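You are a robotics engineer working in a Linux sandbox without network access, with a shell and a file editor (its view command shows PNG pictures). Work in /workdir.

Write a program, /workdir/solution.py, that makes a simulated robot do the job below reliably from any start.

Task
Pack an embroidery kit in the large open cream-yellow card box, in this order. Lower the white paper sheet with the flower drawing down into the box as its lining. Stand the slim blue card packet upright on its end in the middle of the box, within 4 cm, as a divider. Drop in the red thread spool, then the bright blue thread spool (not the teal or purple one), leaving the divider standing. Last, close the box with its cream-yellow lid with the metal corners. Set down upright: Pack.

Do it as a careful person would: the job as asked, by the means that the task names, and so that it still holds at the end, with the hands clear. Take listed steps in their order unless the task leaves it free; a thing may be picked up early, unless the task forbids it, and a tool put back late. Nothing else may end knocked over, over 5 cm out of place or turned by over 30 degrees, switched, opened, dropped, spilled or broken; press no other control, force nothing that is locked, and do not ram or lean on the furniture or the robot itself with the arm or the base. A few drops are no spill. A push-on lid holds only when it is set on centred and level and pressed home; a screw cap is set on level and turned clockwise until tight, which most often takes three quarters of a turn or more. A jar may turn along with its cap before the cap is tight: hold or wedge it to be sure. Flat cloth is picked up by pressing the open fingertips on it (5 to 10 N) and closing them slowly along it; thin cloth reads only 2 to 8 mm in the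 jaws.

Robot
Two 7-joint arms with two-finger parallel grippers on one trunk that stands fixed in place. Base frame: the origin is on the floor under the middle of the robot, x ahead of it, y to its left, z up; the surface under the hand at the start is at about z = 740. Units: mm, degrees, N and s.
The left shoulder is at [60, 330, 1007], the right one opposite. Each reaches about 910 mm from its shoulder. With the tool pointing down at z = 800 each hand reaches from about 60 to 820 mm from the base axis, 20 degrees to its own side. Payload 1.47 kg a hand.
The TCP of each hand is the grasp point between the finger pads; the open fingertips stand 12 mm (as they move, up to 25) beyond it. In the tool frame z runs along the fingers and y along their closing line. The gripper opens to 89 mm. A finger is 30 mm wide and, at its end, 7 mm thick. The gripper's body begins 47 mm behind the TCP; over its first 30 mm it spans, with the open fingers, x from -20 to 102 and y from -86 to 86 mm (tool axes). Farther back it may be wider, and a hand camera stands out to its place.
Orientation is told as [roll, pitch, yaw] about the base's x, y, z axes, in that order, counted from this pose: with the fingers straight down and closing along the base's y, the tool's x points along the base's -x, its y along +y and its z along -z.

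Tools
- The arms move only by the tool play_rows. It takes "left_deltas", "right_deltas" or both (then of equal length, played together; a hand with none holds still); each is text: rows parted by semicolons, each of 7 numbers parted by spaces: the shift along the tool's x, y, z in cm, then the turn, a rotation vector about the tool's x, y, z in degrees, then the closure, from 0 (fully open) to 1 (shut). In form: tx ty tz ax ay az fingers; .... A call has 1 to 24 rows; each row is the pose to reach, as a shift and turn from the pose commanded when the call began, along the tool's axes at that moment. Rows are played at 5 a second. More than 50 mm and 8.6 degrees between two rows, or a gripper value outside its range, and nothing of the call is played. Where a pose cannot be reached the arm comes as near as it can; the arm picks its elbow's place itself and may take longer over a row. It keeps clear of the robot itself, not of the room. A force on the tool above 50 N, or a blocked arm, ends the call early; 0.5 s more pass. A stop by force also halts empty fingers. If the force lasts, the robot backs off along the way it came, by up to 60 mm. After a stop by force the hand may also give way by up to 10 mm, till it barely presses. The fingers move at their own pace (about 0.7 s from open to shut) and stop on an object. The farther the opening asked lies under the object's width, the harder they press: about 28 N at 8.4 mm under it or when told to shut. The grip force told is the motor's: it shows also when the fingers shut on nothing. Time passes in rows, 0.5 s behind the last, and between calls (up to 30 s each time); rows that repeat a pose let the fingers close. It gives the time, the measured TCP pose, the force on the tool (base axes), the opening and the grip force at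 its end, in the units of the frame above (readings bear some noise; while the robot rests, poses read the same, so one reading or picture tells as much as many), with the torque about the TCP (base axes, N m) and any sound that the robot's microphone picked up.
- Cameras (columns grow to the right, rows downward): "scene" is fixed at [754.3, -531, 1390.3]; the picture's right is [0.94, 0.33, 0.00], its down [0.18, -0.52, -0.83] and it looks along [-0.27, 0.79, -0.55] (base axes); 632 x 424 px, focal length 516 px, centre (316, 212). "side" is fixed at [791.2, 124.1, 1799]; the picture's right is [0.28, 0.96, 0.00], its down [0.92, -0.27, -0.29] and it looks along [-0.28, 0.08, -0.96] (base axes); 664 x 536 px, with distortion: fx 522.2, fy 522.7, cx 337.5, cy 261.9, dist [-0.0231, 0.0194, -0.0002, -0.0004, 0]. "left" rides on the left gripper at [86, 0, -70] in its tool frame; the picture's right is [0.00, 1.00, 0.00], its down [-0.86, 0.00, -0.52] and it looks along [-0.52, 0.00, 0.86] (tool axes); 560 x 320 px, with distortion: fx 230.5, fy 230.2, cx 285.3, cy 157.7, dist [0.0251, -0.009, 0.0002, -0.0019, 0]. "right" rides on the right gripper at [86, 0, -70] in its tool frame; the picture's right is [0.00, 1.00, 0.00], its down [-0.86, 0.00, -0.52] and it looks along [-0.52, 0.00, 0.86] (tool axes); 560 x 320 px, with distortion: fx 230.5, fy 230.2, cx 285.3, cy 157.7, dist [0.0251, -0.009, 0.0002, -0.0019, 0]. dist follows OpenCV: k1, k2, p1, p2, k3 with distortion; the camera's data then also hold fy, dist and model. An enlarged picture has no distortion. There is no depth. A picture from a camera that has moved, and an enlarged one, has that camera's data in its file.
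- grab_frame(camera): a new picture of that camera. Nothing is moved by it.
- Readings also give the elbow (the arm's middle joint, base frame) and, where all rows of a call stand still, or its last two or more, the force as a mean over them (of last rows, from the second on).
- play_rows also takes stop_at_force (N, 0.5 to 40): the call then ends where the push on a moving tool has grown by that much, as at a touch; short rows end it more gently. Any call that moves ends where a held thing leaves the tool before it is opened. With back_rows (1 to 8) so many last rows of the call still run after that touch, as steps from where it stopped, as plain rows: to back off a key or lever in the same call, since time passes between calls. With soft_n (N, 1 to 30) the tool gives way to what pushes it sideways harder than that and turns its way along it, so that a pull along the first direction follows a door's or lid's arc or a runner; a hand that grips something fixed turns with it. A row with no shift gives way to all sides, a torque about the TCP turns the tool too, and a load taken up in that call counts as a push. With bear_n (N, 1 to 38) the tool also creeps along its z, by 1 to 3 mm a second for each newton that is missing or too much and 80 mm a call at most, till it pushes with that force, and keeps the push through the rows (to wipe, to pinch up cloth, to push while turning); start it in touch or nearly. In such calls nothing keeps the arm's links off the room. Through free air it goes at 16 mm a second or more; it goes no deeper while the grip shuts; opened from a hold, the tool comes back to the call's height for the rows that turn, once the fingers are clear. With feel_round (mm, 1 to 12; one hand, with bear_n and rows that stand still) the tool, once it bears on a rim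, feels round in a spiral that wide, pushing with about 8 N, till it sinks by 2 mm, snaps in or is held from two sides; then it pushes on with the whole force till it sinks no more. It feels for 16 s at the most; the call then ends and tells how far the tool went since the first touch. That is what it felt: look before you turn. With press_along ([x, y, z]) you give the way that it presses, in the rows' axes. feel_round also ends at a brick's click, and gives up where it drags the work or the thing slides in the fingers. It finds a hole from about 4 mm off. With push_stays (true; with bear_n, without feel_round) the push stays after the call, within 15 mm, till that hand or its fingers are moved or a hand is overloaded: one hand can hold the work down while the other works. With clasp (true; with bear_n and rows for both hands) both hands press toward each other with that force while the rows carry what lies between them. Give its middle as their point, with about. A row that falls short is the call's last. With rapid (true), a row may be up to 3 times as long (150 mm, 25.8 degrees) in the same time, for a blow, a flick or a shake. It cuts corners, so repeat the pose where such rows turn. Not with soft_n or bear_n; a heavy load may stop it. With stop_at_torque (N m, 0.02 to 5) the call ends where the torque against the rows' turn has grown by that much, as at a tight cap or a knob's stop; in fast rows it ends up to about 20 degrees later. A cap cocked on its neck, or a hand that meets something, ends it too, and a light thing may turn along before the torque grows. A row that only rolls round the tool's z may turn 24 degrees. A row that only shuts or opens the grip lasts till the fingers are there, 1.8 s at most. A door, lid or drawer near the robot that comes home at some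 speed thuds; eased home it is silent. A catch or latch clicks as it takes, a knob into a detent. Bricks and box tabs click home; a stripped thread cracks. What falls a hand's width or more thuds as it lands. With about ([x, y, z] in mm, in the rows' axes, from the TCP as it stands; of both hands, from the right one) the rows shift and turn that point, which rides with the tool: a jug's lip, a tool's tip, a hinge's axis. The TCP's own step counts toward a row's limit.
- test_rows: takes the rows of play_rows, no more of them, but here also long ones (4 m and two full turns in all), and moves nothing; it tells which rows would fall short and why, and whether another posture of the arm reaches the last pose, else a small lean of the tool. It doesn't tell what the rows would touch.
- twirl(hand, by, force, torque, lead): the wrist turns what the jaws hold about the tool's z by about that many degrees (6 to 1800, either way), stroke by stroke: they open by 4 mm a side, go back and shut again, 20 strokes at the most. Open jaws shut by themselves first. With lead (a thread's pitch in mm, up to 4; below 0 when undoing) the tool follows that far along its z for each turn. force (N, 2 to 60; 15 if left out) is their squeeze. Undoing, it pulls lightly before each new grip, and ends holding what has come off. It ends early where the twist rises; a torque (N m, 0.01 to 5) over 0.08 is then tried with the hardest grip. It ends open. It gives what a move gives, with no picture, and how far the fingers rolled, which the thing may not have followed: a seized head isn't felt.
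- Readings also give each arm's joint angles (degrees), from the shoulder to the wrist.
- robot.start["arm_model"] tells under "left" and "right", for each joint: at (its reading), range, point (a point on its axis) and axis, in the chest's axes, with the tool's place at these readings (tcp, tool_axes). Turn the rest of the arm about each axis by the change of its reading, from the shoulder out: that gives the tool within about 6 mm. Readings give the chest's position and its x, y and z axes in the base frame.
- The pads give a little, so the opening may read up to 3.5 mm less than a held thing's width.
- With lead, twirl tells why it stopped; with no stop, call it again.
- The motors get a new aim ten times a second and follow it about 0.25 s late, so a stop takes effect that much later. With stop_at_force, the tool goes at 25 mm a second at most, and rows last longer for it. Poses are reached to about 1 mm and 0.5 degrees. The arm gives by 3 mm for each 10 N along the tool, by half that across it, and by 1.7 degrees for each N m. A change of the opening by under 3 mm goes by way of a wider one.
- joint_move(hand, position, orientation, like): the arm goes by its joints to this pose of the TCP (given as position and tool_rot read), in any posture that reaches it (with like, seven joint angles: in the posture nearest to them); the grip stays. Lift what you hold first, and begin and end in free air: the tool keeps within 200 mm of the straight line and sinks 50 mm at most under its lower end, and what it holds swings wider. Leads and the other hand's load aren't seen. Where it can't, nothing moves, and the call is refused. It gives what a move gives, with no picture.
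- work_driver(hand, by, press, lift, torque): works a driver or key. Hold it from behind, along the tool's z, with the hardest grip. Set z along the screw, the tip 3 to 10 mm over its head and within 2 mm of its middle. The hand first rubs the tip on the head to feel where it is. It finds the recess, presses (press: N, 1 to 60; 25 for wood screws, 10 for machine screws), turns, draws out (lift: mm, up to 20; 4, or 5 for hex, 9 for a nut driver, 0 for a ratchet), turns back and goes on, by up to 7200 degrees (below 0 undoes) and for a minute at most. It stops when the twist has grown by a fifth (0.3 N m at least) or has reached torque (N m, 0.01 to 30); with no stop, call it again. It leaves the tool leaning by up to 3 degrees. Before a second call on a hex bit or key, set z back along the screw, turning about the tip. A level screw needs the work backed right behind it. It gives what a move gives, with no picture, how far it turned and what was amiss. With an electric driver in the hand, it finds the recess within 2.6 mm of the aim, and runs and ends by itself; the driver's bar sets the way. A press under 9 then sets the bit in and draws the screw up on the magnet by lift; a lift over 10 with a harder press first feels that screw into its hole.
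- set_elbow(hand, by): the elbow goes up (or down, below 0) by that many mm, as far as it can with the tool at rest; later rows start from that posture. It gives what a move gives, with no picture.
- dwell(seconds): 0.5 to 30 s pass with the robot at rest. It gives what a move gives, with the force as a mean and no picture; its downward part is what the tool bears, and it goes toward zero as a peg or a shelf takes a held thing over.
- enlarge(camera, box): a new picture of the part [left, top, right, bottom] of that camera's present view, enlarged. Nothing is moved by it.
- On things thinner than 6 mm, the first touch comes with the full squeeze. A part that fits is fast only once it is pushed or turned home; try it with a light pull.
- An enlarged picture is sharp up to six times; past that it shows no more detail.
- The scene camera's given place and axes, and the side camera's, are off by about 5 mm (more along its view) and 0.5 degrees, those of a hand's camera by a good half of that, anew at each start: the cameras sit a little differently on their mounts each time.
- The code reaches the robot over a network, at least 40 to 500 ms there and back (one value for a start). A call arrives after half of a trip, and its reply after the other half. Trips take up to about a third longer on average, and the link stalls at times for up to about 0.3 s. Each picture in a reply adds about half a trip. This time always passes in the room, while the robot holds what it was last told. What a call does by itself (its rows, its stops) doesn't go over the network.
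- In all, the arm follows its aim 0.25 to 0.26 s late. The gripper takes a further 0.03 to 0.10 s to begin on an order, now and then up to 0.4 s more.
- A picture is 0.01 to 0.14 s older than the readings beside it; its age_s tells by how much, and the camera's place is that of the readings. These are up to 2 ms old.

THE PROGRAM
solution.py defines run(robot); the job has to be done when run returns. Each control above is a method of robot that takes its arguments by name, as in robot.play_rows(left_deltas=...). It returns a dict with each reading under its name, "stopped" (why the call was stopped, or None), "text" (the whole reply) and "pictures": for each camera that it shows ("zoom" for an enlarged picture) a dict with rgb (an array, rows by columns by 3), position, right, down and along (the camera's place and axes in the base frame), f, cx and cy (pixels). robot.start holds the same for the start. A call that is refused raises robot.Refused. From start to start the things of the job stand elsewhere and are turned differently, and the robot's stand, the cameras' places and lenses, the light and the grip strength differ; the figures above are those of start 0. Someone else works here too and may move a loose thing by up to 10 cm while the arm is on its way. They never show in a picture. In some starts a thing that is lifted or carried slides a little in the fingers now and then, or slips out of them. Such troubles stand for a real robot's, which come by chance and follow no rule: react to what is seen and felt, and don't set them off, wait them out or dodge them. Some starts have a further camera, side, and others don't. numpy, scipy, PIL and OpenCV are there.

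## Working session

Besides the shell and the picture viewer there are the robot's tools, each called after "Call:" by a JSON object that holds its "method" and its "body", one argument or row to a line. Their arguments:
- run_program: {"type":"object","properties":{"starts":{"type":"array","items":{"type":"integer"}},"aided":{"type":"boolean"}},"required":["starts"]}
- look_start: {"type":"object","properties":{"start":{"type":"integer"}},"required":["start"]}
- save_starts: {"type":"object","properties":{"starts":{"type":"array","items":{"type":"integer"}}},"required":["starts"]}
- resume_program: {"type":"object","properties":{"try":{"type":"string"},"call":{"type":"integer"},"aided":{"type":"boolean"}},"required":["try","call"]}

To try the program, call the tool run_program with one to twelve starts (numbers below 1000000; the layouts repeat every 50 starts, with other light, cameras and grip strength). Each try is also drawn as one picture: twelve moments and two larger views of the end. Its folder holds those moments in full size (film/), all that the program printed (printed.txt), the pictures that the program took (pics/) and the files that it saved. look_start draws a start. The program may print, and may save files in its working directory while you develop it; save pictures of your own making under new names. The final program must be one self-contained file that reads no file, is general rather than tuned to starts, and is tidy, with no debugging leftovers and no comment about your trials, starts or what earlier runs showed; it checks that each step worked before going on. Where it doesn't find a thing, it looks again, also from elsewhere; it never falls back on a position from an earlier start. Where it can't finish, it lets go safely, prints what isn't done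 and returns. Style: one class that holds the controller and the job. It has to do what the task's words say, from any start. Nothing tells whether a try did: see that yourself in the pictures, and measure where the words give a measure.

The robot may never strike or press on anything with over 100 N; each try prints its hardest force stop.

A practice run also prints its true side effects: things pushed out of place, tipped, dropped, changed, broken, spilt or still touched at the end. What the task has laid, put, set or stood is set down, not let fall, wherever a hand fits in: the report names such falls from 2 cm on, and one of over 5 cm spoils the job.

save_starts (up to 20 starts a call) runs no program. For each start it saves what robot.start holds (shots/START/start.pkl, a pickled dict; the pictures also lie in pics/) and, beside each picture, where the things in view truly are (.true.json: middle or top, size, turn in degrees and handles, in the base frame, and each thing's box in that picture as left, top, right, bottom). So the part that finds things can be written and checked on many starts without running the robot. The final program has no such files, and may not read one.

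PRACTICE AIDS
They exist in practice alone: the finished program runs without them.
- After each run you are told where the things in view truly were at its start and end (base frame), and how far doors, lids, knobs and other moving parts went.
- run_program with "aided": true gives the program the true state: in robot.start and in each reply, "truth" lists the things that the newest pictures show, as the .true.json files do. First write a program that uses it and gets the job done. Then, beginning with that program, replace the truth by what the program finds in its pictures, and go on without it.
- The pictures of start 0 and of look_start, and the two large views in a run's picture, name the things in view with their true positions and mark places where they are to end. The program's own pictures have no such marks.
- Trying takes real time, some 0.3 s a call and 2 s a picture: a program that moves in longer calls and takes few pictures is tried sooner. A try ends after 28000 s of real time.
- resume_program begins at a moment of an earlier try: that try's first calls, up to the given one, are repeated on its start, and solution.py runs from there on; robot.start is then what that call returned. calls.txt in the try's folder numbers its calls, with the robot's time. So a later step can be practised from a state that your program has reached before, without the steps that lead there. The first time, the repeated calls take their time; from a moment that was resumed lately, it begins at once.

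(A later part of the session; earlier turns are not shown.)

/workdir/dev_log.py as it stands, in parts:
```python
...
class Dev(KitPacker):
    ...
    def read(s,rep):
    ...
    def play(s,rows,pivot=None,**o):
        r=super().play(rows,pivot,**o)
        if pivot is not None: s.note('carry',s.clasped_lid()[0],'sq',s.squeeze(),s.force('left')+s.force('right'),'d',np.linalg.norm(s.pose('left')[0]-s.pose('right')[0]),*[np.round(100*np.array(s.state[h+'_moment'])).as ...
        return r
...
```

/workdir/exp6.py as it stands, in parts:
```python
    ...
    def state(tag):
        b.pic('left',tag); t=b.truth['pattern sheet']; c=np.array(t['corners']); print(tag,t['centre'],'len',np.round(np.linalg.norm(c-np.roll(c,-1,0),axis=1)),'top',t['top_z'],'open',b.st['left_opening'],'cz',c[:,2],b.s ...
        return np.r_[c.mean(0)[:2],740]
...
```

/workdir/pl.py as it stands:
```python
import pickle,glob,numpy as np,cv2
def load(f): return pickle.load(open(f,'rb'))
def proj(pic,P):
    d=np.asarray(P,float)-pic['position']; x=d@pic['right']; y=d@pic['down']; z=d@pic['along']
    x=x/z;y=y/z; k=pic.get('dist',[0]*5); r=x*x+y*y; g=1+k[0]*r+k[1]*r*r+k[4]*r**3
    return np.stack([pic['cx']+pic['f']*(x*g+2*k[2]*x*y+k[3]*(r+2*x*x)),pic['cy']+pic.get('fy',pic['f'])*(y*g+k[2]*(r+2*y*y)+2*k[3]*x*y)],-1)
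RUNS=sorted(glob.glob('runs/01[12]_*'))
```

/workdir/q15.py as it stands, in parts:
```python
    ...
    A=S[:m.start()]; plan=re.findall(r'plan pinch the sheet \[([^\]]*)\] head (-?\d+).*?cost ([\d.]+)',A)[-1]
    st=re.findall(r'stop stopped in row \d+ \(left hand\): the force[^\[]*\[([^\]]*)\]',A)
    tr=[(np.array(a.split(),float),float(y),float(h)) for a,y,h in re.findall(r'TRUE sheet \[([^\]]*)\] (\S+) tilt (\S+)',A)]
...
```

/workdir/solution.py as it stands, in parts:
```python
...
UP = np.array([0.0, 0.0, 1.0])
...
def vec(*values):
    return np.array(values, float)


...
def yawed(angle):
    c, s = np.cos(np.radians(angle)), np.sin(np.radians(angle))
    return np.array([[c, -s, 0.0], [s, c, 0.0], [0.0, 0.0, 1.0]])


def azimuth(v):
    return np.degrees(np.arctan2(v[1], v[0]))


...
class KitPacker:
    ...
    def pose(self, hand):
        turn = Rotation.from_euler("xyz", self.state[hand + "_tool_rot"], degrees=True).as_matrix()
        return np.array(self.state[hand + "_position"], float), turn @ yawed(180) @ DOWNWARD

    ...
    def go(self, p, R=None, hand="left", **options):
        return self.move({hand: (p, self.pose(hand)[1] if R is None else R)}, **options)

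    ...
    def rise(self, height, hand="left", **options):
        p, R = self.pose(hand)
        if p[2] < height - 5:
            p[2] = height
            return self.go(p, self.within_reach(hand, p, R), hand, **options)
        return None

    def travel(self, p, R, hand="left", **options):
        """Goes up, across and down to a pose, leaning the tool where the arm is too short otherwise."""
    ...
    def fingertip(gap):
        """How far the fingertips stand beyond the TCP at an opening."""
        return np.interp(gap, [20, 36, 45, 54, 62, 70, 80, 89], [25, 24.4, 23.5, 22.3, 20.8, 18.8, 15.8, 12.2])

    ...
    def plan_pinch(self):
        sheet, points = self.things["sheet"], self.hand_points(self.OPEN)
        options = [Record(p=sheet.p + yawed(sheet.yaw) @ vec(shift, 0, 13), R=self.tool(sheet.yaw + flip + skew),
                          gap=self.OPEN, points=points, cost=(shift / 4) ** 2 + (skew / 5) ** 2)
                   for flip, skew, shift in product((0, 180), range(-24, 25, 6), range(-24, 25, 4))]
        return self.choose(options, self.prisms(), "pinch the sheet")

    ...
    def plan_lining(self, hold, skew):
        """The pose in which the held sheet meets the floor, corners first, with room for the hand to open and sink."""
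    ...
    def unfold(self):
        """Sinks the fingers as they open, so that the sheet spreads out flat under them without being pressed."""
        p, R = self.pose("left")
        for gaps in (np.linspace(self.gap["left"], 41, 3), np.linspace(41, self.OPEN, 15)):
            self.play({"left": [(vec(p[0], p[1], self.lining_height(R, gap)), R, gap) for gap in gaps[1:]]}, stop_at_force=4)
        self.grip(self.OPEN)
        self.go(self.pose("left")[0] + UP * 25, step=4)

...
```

Call:
{"method": "run_program", "body": {
  "starts": [24,30,3,13,21,5,9,16],
  "aided": true
}}

```text
start 24: the program ran to its end; ended at 189 s after 101 calls; force stops 0; side effects: pattern sheet on the floor; picture: runs/041_start24/film.png
truly, at the start (base frame, mm): pattern sheet middle [430.0, 250.0, 740.0]; cream storage box middle [690.0, 170.0, 802.0], turned 0.0 degrees; bead pack middle [519.0, 483.0, 795.0], turned -117.0 degrees; cream storage box top [690.0, 170.0, 744.0], turned 0.0 degrees; thread spool middle [400.0, 400.0, 755.0], turned -105.0 degrees; thread spool middle [400.0, 480.0, 755.0], turned -105.0 degrees; cream storage box lid middle [380.0, -50.0, 835.0], turned 0.0 degrees; archive box lid middle [380.0, -50.0, 806.0], turned 0.0 degrees; archive box middle [380.0, -50.0, 778.0], turned 0.0 degrees
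truly, at the end (base frame, mm): pattern sheet middle [789.0, 895.0, 23.0]; cream storage box middle [690.0, 170.0, 802.0], turned 0.0 degrees; bead pack middle [519.0, 483.0, 795.0], turned -117.0 degrees; cream storage box top [690.0, 170.0, 744.0], turned 0.0 degrees; thread spool middle [400.0, 400.0, 755.0], turned -105.0 degrees; thread spool middle [400.0, 480.0, 755.0], turned -105.0 degrees; cream storage box lid middle [380.0, -50.0, 835.0], turned 0.0 degrees; teal iron dial middle [946.0, 52.0, 830.0], turned to 0.0 degrees (shut 0.0, open 270.0); thread spool middle [920.0, 250.0, 768.0], turned -90.0 degrees; teal iron middle [946.0, 52.0, 824.0], turned 82.0 degrees; bobbin middle [875.0, 305.0, 746.0], turned -90.0 degrees; bobbin middle [865.0, 350.0, 746.0], turned -90.0 degrees; thread spool middle [940.0, 305.0, 768.0], turned -90.0 degrees; teal iron rest middle [945.0, 50.0, 746.0], turned -90.0 degrees; thread spool middle [925.0, 360.0, 768.0], turned -90.0 degrees; thread spool middle [995.0, 280.0, 768.0], turned -90.0 degrees
truly, parts that move: teal iron dial turns from 0 (shut) to 270 (open) degrees: 0 at the start, 0 to 0 on the way, 0 at the end
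held True h76; fell 922 [-743  170  274] h151 up; Stopped: the sheet is not to be seen. Not done: sheet, lid.

start 30: the program ran to its end; ended at 137 s after 59 calls; force stops 0; side effects: none; picture: runs/041_start30/film.png
truly, at the start (base frame, mm): pattern sheet middle [430.0, 200.0, 740.0]; cream storage box middle [690.0, 120.0, 802.0], turned 0.0 degrees; bead pack middle [545.0, 195.0, 795.0], turned 89.0 degrees; cream storage box top [690.0, 120.0, 744.0], turned 0.0 degrees; thread spool middle [400.0, 350.0, 755.0], turned -105.0 degrees; thread spool middle [400.0, 430.0, 755.0], turned -105.0 degrees; cream storage box lid middle [380.0, -100.0, 835.0], turned 0.0 degrees; archive box lid middle [380.0, -100.0, 806.0], turned 0.0 degrees; archive box middle [380.0, -100.0, 778.0], turned 0.0 degrees
truly, at the end (base frame, mm): pattern sheet middle [686.0, 117.0, 746.0]; cream storage box middle [690.0, 120.0, 802.0], turned 0.0 degrees; bead pack middle [545.0, 195.0, 795.0], turned 89.0 degrees; cream storage box top [690.0, 120.0, 744.0], turned 0.0 degrees; thread spool middle [400.0, 350.0, 755.0], turned -105.0 degrees; thread spool middle [400.0, 430.0, 755.0], turned -105.0 degrees; cream storage box lid middle [380.0, -100.0, 835.0], turned 0.0 degrees; lint roller middle [560.0, 610.0, 766.0], turned -85.0 degrees; sponge middle [650.0, 560.0, 756.0]
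truly, parts that move: teal iron dial turns from 0 (shut) to 270 (open) degrees: 0 at the start, 0 to 0 on the way, 0 at the end
held True h71; fell 847 [  2  -7 -13] h5 up; held True h70; end [ -4.   -3.5 -58. ] h 7.0

start 3: the program ran to its end; ended at 116 s after 58 calls; force stops 0; side effects: none; picture: runs/041_start3/film.png
truly, at the start (base frame, mm): pattern sheet middle [430.0, 300.0, 740.0]; cream storage box middle [694.0, 172.0, 802.0], turned -6.0 degrees; bead pack middle [317.0, 538.0, 795.0], turned 60.0 degrees; cream storage box top [694.0, 172.0, 744.0], turned -6.0 degrees; thread spool middle [400.0, 450.0, 755.0], turned -105.0 degrees; thread spool middle [400.0, 530.0, 755.0], turned -105.0 degrees; cream storage box lid middle [380.0, 0.0, 835.0], turned 0.0 degrees; archive box lid middle [380.0, 0.0, 806.0], turned 0.0 degrees; archive box middle [380.0, 0.0, 778.0], turned 0.0 degrees
truly, at the end (base frame, mm): pattern sheet middle [698.0, 183.0, 753.0]; cream storage box middle [694.0, 172.0, 802.0], turned -6.0 degrees; bead pack middle [317.0, 538.0, 795.0], turned 60.0 degrees; cream storage box top [694.0, 172.0, 744.0], turned -6.0 degrees; thread spool middle [400.0, 450.0, 755.0], turned -105.0 degrees; thread spool middle [400.0, 530.0, 755.0], turned -105.0 degrees; cream storage box lid middle [380.0, 0.0, 835.0], turned 0.0 degrees; lint roller middle [560.0, 710.0, 766.0], turned -85.0 degrees
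truly, parts that move: teal iron dial turns from 0 (shut) to 270 (open) degrees: 0 at the start, 0 to 0 on the way, 0 at the end
held True h73; fell 839 [ 28 -10 -13] h19 up; held True h70; end [  3.25  10.5  -58.  ] h 21.0

start 13: the program ran to its end; ended at 132 s after 64 calls; force stops 0; side effects: none; picture: runs/041_start13/film.png
truly, at the start (base frame, mm): pattern sheet middle [430.0, 300.0, 740.0]; cream storage box middle [690.0, 174.0, 802.0], turned 3.0 degrees; bead pack middle [630.0, 545.0, 795.0], turned 127.0 degrees; cream storage box top [690.0, 174.0, 744.0], turned 3.0 degrees; thread spool middle [400.0, 450.0, 755.0], turned -105.0 degrees; thread spool middle [400.0, 530.0, 755.0], turned -105.0 degrees; cream storage box lid middle [380.0, 0.0, 835.0], turned 0.0 degrees; archive box lid middle [380.0, 0.0, 806.0], turned 0.0 degrees; archive box middle [380.0, 0.0, 778.0], turned 0.0 degrees
truly, at the end (base frame, mm): pattern sheet middle [684.0, 133.0, 749.0]; cream storage box middle [689.0, 175.0, 802.0], turned 3.0 degrees; bead pack middle [630.0, 545.0, 795.0], turned 127.0 degrees; cream storage box top [689.0, 175.0, 744.0], turned 3.0 degrees; thread spool middle [400.0, 450.0, 755.0], turned -55.0 degrees; thread spool middle [400.0, 530.0, 755.0], turned -105.0 degrees; cream storage box lid middle [380.0, 0.0, 835.0], turned 0.0 degrees; lint roller middle [560.0, 710.0, 766.0], turned -85.0 degrees
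truly, parts that move: teal iron dial turns from 0 (shut) to 270 (open) degrees: 0 at the start, 0 to 0 on the way, 0 at the end
held True h86; fell 973 [-107   82  -18] h22 up; held True h80; end [ -6.75 -42.   -57.  ] h 19.0

start 21: the program ran to its end; ended at 532 s after 274 calls; force stops 0; side effects: none; picture: runs/041_start21/film.png
truly, at the start (base frame, mm): pattern sheet middle [380.0, 250.0, 740.0]; cream storage box middle [625.0, 132.0, 802.0], turned -169.0 degrees; bead pack middle [401.0, 616.0, 795.0], turned 103.0 degrees; cream storage box top [625.0, 132.0, 744.0], turned -169.0 degrees; thread spool middle [350.0, 400.0, 755.0], turned -105.0 degrees; thread spool middle [350.0, 480.0, 755.0], turned -105.0 degrees; cream storage box lid middle [330.0, -50.0, 835.0], turned 0.0 degrees; archive box lid middle [330.0, -50.0, 806.0], turned 0.0 degrees; archive box middle [330.0, -50.0, 778.0], turned 0.0 degrees; lint roller middle [510.0, 660.0, 766.0], turned -85.0 degrees; sponge middle [600.0, 610.0, 756.0]
truly, at the end (base frame, mm): pattern sheet middle [412.0, 339.0, 747.0]; cream storage box middle [576.0, 153.0, 802.0], turned -164.0 degrees; bead pack middle [401.0, 616.0, 795.0], turned 103.0 degrees; cream storage box top [576.0, 153.0, 744.0], turned -164.0 degrees; thread spool middle [349.0, 402.0, 755.0], turned -114.0 degrees; thread spool middle [350.0, 480.0, 755.0], turned -105.0 degrees; cream storage box lid middle [330.0, -50.0, 835.0], turned 0.0 degrees; archive box lid middle [330.0, -50.0, 806.0], turned 0.0 degrees
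truly, parts that move: teal iron dial turns from 0 (shut) to 270 (open) degrees: 0 at the start, 0 to 0 on the way, 0 at the end
held False h15; held True h137; fell 872 [ 43  15 -13] h17 up; held False h16; held False h21; held False h19; held False h17; held True h19; held False h19; held True h17; held False h19; held True h19; held False h24; Stopped: the sheet does not get into the box as it should. Not done: sheet, lid.

start 5: the program ran to its end; ended at 254 s after 148 calls; force stops 0; side effects: pattern sheet on the floor; picture: runs/041_start5/film.png
truly, at the start (base frame, mm): pattern sheet middle [480.0, 250.0, 740.0]; cream storage box middle [755.0, 142.0, 802.0], turned -176.0 degrees; bead pack middle [660.0, 473.0, 795.0], turned 117.0 degrees; cream storage box top [755.0, 142.0, 744.0], turned -176.0 degrees; thread spool middle [450.0, 400.0, 755.0], turned -105.0 degrees; thread spool middle [450.0, 480.0, 755.0], turned -105.0 degrees; cream storage box lid middle [430.0, -50.0, 835.0], turned 0.0 degrees; archive box lid middle [430.0, -50.0, 806.0], turned 0.0 degrees; archive box middle [430.0, -50.0, 778.0], turned 0.0 degrees
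truly, at the end (base frame, mm): pattern sheet middle [349.0, 712.0, 9.0]; cream storage box middle [755.0, 142.0, 802.0], turned -176.0 degrees; bead pack middle [660.0, 473.0, 795.0], turned 117.0 degrees; cream storage box top [755.0, 142.0, 744.0], turned -176.0 degrees; thread spool middle [450.0, 400.0, 755.0], turned -105.0 degrees; thread spool middle [450.0, 480.0, 755.0], turned -105.0 degrees; cream storage box lid middle [430.0, -50.0, 835.0], turned 0.0 degrees; archive box lid middle [430.0, -50.0, 806.0], turned 0.0 degrees; archive box middle [430.0, -50.0, 778.0], turned 0.0 degrees
truly, parts that move: teal iron dial turns from 0 (shut) to 270 (open) degrees: 0 at the start, 0 to 0 on the way, 0 at the end
held True h74; fell 916 [-132  463 -749] h20 up; Stopped: an arm cannot reach where it has to go. Not done: sheet, lid.

start 9: the program ran to its end; ended at 165 s after 72 calls; force stops 0; side effects: none; picture: runs/041_start9/film.png
truly, at the start (base frame, mm): pattern sheet middle [430.0, 200.0, 740.0]; cream storage box middle [679.0, 151.0, 802.0], turned 95.0 degrees; bead pack middle [424.0, 570.0, 795.0], turned -133.0 degrees; cream storage box top [679.0, 151.0, 744.0], turned 95.0 degrees; thread spool middle [400.0, 350.0, 755.0], turned -105.0 degrees; thread spool middle [400.0, 430.0, 755.0], turned -105.0 degrees; cream storage box lid middle [380.0, -100.0, 835.0], turned 0.0 degrees; archive box lid middle [380.0, -100.0, 806.0], turned 0.0 degrees; archive box middle [380.0, -100.0, 778.0], turned 0.0 degrees
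truly, at the end (base frame, mm): pattern sheet middle [678.0, 141.0, 754.0]; cream storage box middle [679.0, 151.0, 802.0], turned 95.0 degrees; bead pack middle [424.0, 570.0, 795.0], turned -133.0 degrees; cream storage box top [679.0, 151.0, 744.0], turned 95.0 degrees; thread spool middle [400.0, 350.0, 755.0], turned -105.0 degrees; thread spool middle [400.0, 430.0, 755.0], turned -105.0 degrees; cream storage box lid middle [380.0, -100.0, 835.0], turned 0.0 degrees; lint roller middle [560.0, 610.0, 766.0], turned -85.0 degrees; sponge middle [650.0, 560.0, 756.0]
truly, parts that move: teal iron dial turns from 0 (shut) to 270 (open) degrees: 0 at the start, 0 to 0 on the way, 0 at the end
held True h75; fell 942 [ 33  12 -13] h33 up; held True h67; end [ -1.  -9. -58.] h 30.0

start 16: the program ran to its end; ended at 128 s after 59 calls; force stops 0; side effects: none; picture: runs/041_start16/film.png
truly, at the start (base frame, mm): pattern sheet middle [430.0, 200.0, 740.0]; cream storage box middle [690.0, 120.0, 802.0], turned 0.0 degrees; bead pack middle [583.0, 391.0, 795.0], turned -175.0 degrees; cream storage box top [690.0, 120.0, 744.0], turned 0.0 degrees; thread spool middle [400.0, 350.0, 755.0], turned -105.0 degrees; thread spool middle [400.0, 430.0, 755.0], turned -105.0 degrees; cream storage box lid middle [380.0, -100.0, 835.0], turned 0.0 degrees; archive box lid middle [380.0, -100.0, 806.0], turned 0.0 degrees; archive box middle [380.0, -100.0, 778.0], turned 0.0 degrees
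truly, at the end (base frame, mm): pattern sheet middle [685.0, 118.0, 753.0]; cream storage box middle [690.0, 120.0, 802.0], turned 0.0 degrees; bead pack middle [583.0, 391.0, 795.0], turned -175.0 degrees; cream storage box top [690.0, 120.0, 744.0], turned 0.0 degrees; thread spool middle [400.0, 350.0, 755.0], turned -105.0 degrees; thread spool middle [400.0, 430.0, 755.0], turned -105.0 degrees; cream storage box lid middle [380.0, -100.0, 835.0], turned 0.0 degrees; lint roller middle [560.0, 610.0, 766.0], turned -85.0 degrees; sponge middle [650.0, 560.0, 756.0]
truly, parts that move: teal iron dial turns from 0 (shut) to 270 (open) degrees: 0 at the start, 0 to 0 on the way, 0 at the end
held True h72; fell 863 [ -2 -14 -13] h5 up; held True h66; end [ -5.5  -2.5 -58. ] h 25.0
```

```bash
cd /workdir; diff <(sed -n '/def pinch/,/def lining_height/p' runs/035_start24/solution.py | head -22) <(sed -n '/def pinch/,/def lining_height/p' runs/041_start21/solution.py| head -22) | head; f(){ grep -v "see box\|File\|~~\|DONE\|lined" | cut -c1-150 | sed 's/  */ /g; s/ cpu.*//; s/stopped in row//; s/(left hand): the//; s/force on the tool changed by as much/F/'; }; awk '$1>25 && $1<235' runs/041_start21/log.txt | f | head -64; grep "TRUE box" runs/041_start21/log.txt
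```

```text
14c14,15
<         return not any(left.match > 0.66 and np.linalg.norm(left.p - grasp.p) < 70 for left in self.drawings(self.look()))
---
>         return not self.slipped and not any(
>             left.match > 0.66 and np.linalg.norm(left.p - grasp.p) < 70 for left in self.drawings(self.look()))
22d22
<         r=super().play(rows,pivot,**o)
 30.6 #12 see packet [4] [399.8 617.9 795. ] 103 m 0.9 s 1.0 err [-1.2 1.9 0. -0.1]
 30.6 #12 MISS red spool [1, 2, 3]
 35.4 #16 see red spool [5] [349.8 401.4 755. ] 24 m 0.82 s 1.0 err [-0.2 1.4 0. -0. ]
 35.4 #16 MISS blue spool [1, 2, 3]
 37.1 #18 see blue spool [6] [349.4 481.8 755. ] 24 m 0.78 s 1.0 err [-0.6 1.8 0. 0.3]
 37.1 #18 plan pinch the sheet [379.3 251.3 753. ] head -171 lean 0 gap 89.0 cost 6.95 room 47.01
 45.3 #22 see sheet [7] [376.5 248.8 740. ] 4 m 0.73 s 1.0 err [-3.5 -0.9 0. -0.4]
 55.5 #26 stop  4  F [377. 249. 753.5] [0.6 0.2 0.5] open 89.2
 56.5 #27 TRUE sheet [382.8 249.2 740. ] 4.11 tilt 8.0
 59.1 #28 TRUE sheet [383. 249.2 740. ] -1.39 tilt 30.0
 62.0 #29 TRUE sheet [378. 252.8 740. ] 4.63 tilt 15.0
 64.2 #31 pinch 56 False
 72.2 #34 see sheet [9] [377. 254.6 740. ] 7 m 0.75 s 1.0 err [-1. 1.8 0. 1.9]
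 72.2 #34 plan pinch the sheet [377. 254.6 753. ] head -167 lean 0 gap 89.0 cost 5.84 room 47.31
 79.3 #37 see sheet [10] [378.6 250.7 740. ] 7 m 0.72 s 1.0 err [ 0.6 -2.1 0. 2.4]
 89.7 #41 stop  4  F [379.1 250.7 753.6] [-0.3 -0.1 0.9] open 88.8
 90.8 #42 TRUE sheet [381.2 251.8 740. ] 4.65 tilt 15.0
 93.4 #43 TRUE sheet [382. 252.2 740. ] 0.82 tilt 31.0
 96.2 #44 TRUE sheet [410. 263.5 749. ] 7.28 tilt 107.0
 98.6 #45 TRUE sheet [406. 265.2 883. ] 81.96 tilt 117.0
 98.6 #46 TRUE sheet [404. 269.2 865. ] 50.4 tilt 137.0
 98.6 #46 pinch 56 True
 100.5 #47 TRUE sheet [421.8 265.8 740. ] 17.15 tilt 17.0
 100.5 #47 stop  1  held thing left the tool; the comman [379.5 251.9 990. ] [ 0.2 0.7 -0.8] open 34.3
 109.7 #52 see sheet [12] [380.1 277.2 740. ] 287 m 0.56 s 1.0 err [-41.6 11.4 0. -0.6]
 109.7 #52 plan pinch the sheet [380.1 277.2 753. ] head -73 lean 0 gap 89.0 cost 0.91 room 33.73
 114.5 #55 see sheet [13] [420.9 268.2 740. ] 286 m 0.77 s 1.0 err [-0.8 2.5 0. -0.7]
 114.5 #55 plan pinch the sheet [419.8 272. 753. ] head -80 lean 0 gap 89.0 cost 10.13 room 7.69
 119.3 #59 see sheet [14] [419.8 267.8 740. ] 287 m 0.8 s 1.0 err [-1.9 2. 0. -0.3]
 129.2 #63 stop  4  F [420.1 271.8 753.6] [ 0.3 -0.1 0.4] open 88.8
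 132.9 #65 TRUE sheet [424.8 259.8 740. ] 14.22 tilt 30.0
 135.7 #66 TRUE sheet [425.2 271.8 740. ] 11.79 tilt 16.0
 138.0 #68 pinch 56 False
 142.9 #71 see sheet [16] [383.2 283.8 740. ] 286 m 0.51 s 1.0 err [-42. 12.1 0. 4.1]
 142.9 #71 plan pinch the sheet [383.2 283.8 753. ] head -74 lean 0 gap 89.0 cost 0.69 room 37.91
 148.2 #74 see sheet [17] [423.7 272.6 740. ] 284 m 0.73 s 1.0 err [-1.6 0.8 0. 1.8]
 148.2 #74 plan pinch the sheet [421.8 280.4 753. ] head -64 lean 0 gap 89.0 cost 12.99 room 10.62
 152.9 #78 see sheet [18] [421.9 273.3 740. ] 283 m 0.78 s 1.0 err [-3.4 1.5 0. 1.1]
 162.8 #82 TRUE sheet [424.8 272. 742. ] 10.56 tilt 12.0
 162.8 #82 stop  4  F [420.5 280. 753.4] [-0.3 0.3 0.2] open 88.8
 166.5 #84 TRUE sheet [426.8 276. 740. ] 5.98 tilt 24.0
 169.6 #85 TRUE sheet [418.8 285.2 740. ] 0.63 tilt 21.0
 169.6 #85 stop  11  held thing left the tool; the comma [421.5 281.1 839.3] [ 0. -0.6 0. ] open 34.0
 171.8 #86 pinch 56 False
 175.2 #89 see sheet [19] [385.4 293.9 740. ] 263 m 0.52 s 1.0 err [-33.6 8.7 0. -7.4]
 175.2 #89 plan pinch the sheet [385.4 293.9 753. ] head -97 lean 0 gap 89.0 cost 0.61 room 17.95
 180.4 #92 see sheet [20] [416.7 283.4 740. ] 274 m 0.68 s 1.0 err [-2.3 -1.9 0. 3.4]
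 180.4 #92 plan pinch the sheet [416.7 283.4 753. ] head -86 lean 0 gap 89.0 cost 2.55 room 11.24
 185.0 #96 see sheet [21] [415.8 283.7 740. ] 274 m 0.69 s 1.0 err [-3.2 -1.6 0. 3.3]
 194.8 #100 stop  4  F [416.3 283.9 753.4] [0.1 0.5 0.2] open 88.9
 198.4 #102 TRUE sheet [425. 286.5 740. ] -0.52 tilt 35.0
 201.0 #103 TRUE sheet [426.8 285.5 744. ] 0.95 tilt 50.0
 201.0 #103 stop  10  held thing left the tool; the comma [416.5 284.2 801.3] [ 0.1 0. -0.7] open 33.7
 203.6 #104 TRUE sheet [416. 290.5 740. ] 87.22 tilt 19.0
 203.6 #104 pinch 56 False
 207.7 #107 MISS sheet [22]
 213.1 #111 see sheet [23, 24] [412.1 289.7 740. ] 272 m 0.77 s 1.0 err [-3.9 -0.8 0. 4.3]
 213.1 #111 plan pinch the sheet [412.1 289.7 753. ] head -88 lean 0 gap 89.0 cost 1.52 room 12.37
 221.3 #115 see sheet [25] [412.4 288. 740. ] 275 m 0.64 s 1.0 err [-3.6 -2.5 0. 7.3]
 231.2 #119 stop  4  F [411.7 288. 753.2] [ 0.1 -0.9 0.5] open 88.7
 234.8 #121 TRUE sheet [421. 289.5 741. ] 87.19 tilt 38.0
 234.8 #121 TRUE box [612. 133. 802.] -166.0 tilt 0
   0.0 #0    TRUE box [625. 132. 802.] -169.0 tilt 0
 234.8 #121    TRUE box [612. 133. 802.] -166.0 tilt 0
 271.9 #139    TRUE box [605. 133. 802.] -164.0 tilt 0
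 368.4 #189    TRUE box [599. 134. 802.] -163.0 tilt 0
 425.6 #218    TRUE box [592. 139. 802.] -163.0 tilt 0
 460.6 #237    TRUE box [587. 144. 802.] -164.0 tilt 0
 519.3 #268    TRUE box [575. 152. 802.] -163.0 tilt 0
```

```bash
cd /workdir; ls shots | tr '\n' ' '; cat > mk.py <<'E'
"""mk.py harness.py start=variant ... : builds solution.py with a VARIANT looked up from the start's pose readings"""
import sys,glob
from pl import load
M={}
for a in sys.argv[2:]:
    s,v=a.split('='); S=load('shots/%s/start.pkl'%s); M[tuple(round(x) for x in list(S['left_position'])+list(S['right_position']))]=v
assert len(M)==len(sys.argv)-2
src=''.join(open(f).read() for f in sorted(glob.glob('src/*.py')))+open('dev_log.py').read()
src+='\nVARIANTS=%r\ndef variant(robot):\n    q=np.r_[robot.start["left_position"],robot.start["right_position"]]; return VARIANTS[min(VARIANTS,key=lambda k:np.linalg.norm(q-k))]\n'%M
open('solution.py','w').write(src+open(sys.argv[1]).read())
E
cat > x12.py <<'E'

Z0=(3,6,10,14,19,24,30,36,45,60,80)
S={'0':(56,Z0,[56-22*np.interp(z,[6,14,24,45],[0,.25,.55,1]) for z in Z0]),
   '1':(56,(2,4,7,10,13,17,21,26,32,40,50,65,80),(56,52.8,49.6,46.4,43.2,40,36.8,33.6,33.6,33.6,33.6,33.6,33.6)),
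   '2':(50,(2,4,7,10,13,17,21,26,32,40,50,65,80),(50,46.8,43.6,40.4,37.2,34,34,34,34,34,34,34,34))}
def run(robot):
    d=Dev(robot); np.set_printoptions(precision=1,suppress=True,linewidth=200); V=variant(robot)
    d.things=dict(d.truth); d.tolerance=2; out=[V]
    def rep(tag):
        t=d.raw['sheet']; p,R=d.pose('left'); z=np.sort(np.array(t['corners'])[:,2]); tip=p[2]-d.fingertip(d.gap['left'])
        out.append('%s legs%d..%d crest%d'%(tag,tip-z[3],tip-z[0],t['top_z']-tip))
    g=d.plan_pinch(); d.travel(vec(*g.p[:2],850),g.R,gap=89); gap,Z,G=S[V[0]]; G=list(G)
    if 'L' in V: G=[gap]*2+G[:-2]
    d.go(g.p+UP*7,g.R,step=15); d.go(g.p-UP*13,g.R,step=3,stop_at_force=3)
    p,R=d.pose('left'); d.play({'left':[(p,R,89)]*2},bear_n=8); p,R=d.pose('left'); out.append('m%s'%np.round(np.array(d.state['left_moment'])@R*100)[:2])
    d.play({'left':[(p+UP*(d.fingertip(x)-d.fingertip(89)),R,x) for x in np.linspace(89,gap,11)[1:]]},bear_n=8); out.append('h%d m%s'%(d.truth['sheet'].tilt,np.round(np.array(d.state['left_moment'])@R*100)[:2]))
    p,R=d.pose('left'); d.play({'left':[(p+UP*z,R,x) for z,x in zip(Z,G)]}); rep('up')
    if d.truth['sheet'].p[2]>755:
        d.carrying='sheet'; sheet,heading=d.things['sheet'],azimuth(g.R[:,0]); hold=(sheet.p-g.p)@yawed(heading)*vec(1,1,0)
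        pl=d.plan_lining(hold,sheet.yaw-heading); d.travel(vec(*pl.p[:2],990),pl.R,step=25); d.go(vec(*pl.p[:2],850),pl.R,step=20); d.go(pl.p,pl.R,step=5); rep('in'); d.unfold(); d.carrying=None; d.rise(900)
    t=d.truth['sheet']; print(' | '.join(out),'| end',t.p-d.truth['box'].p,'h',t.tilt)
E
python mk.py x12.py 0=0L 1=0L 2=0L 3=1 4=1 5=1 6=1L 7=1L 8=1L 9=2 10=2 11=2L
```

```text
0 1 10 11 12 13 14 15 16 17 18 19 2 20 21 22 23 24 25 26 27 28 29 3 30 31 32 33 34 35 36 37 38 39 4 5 6 7 8 9 
```

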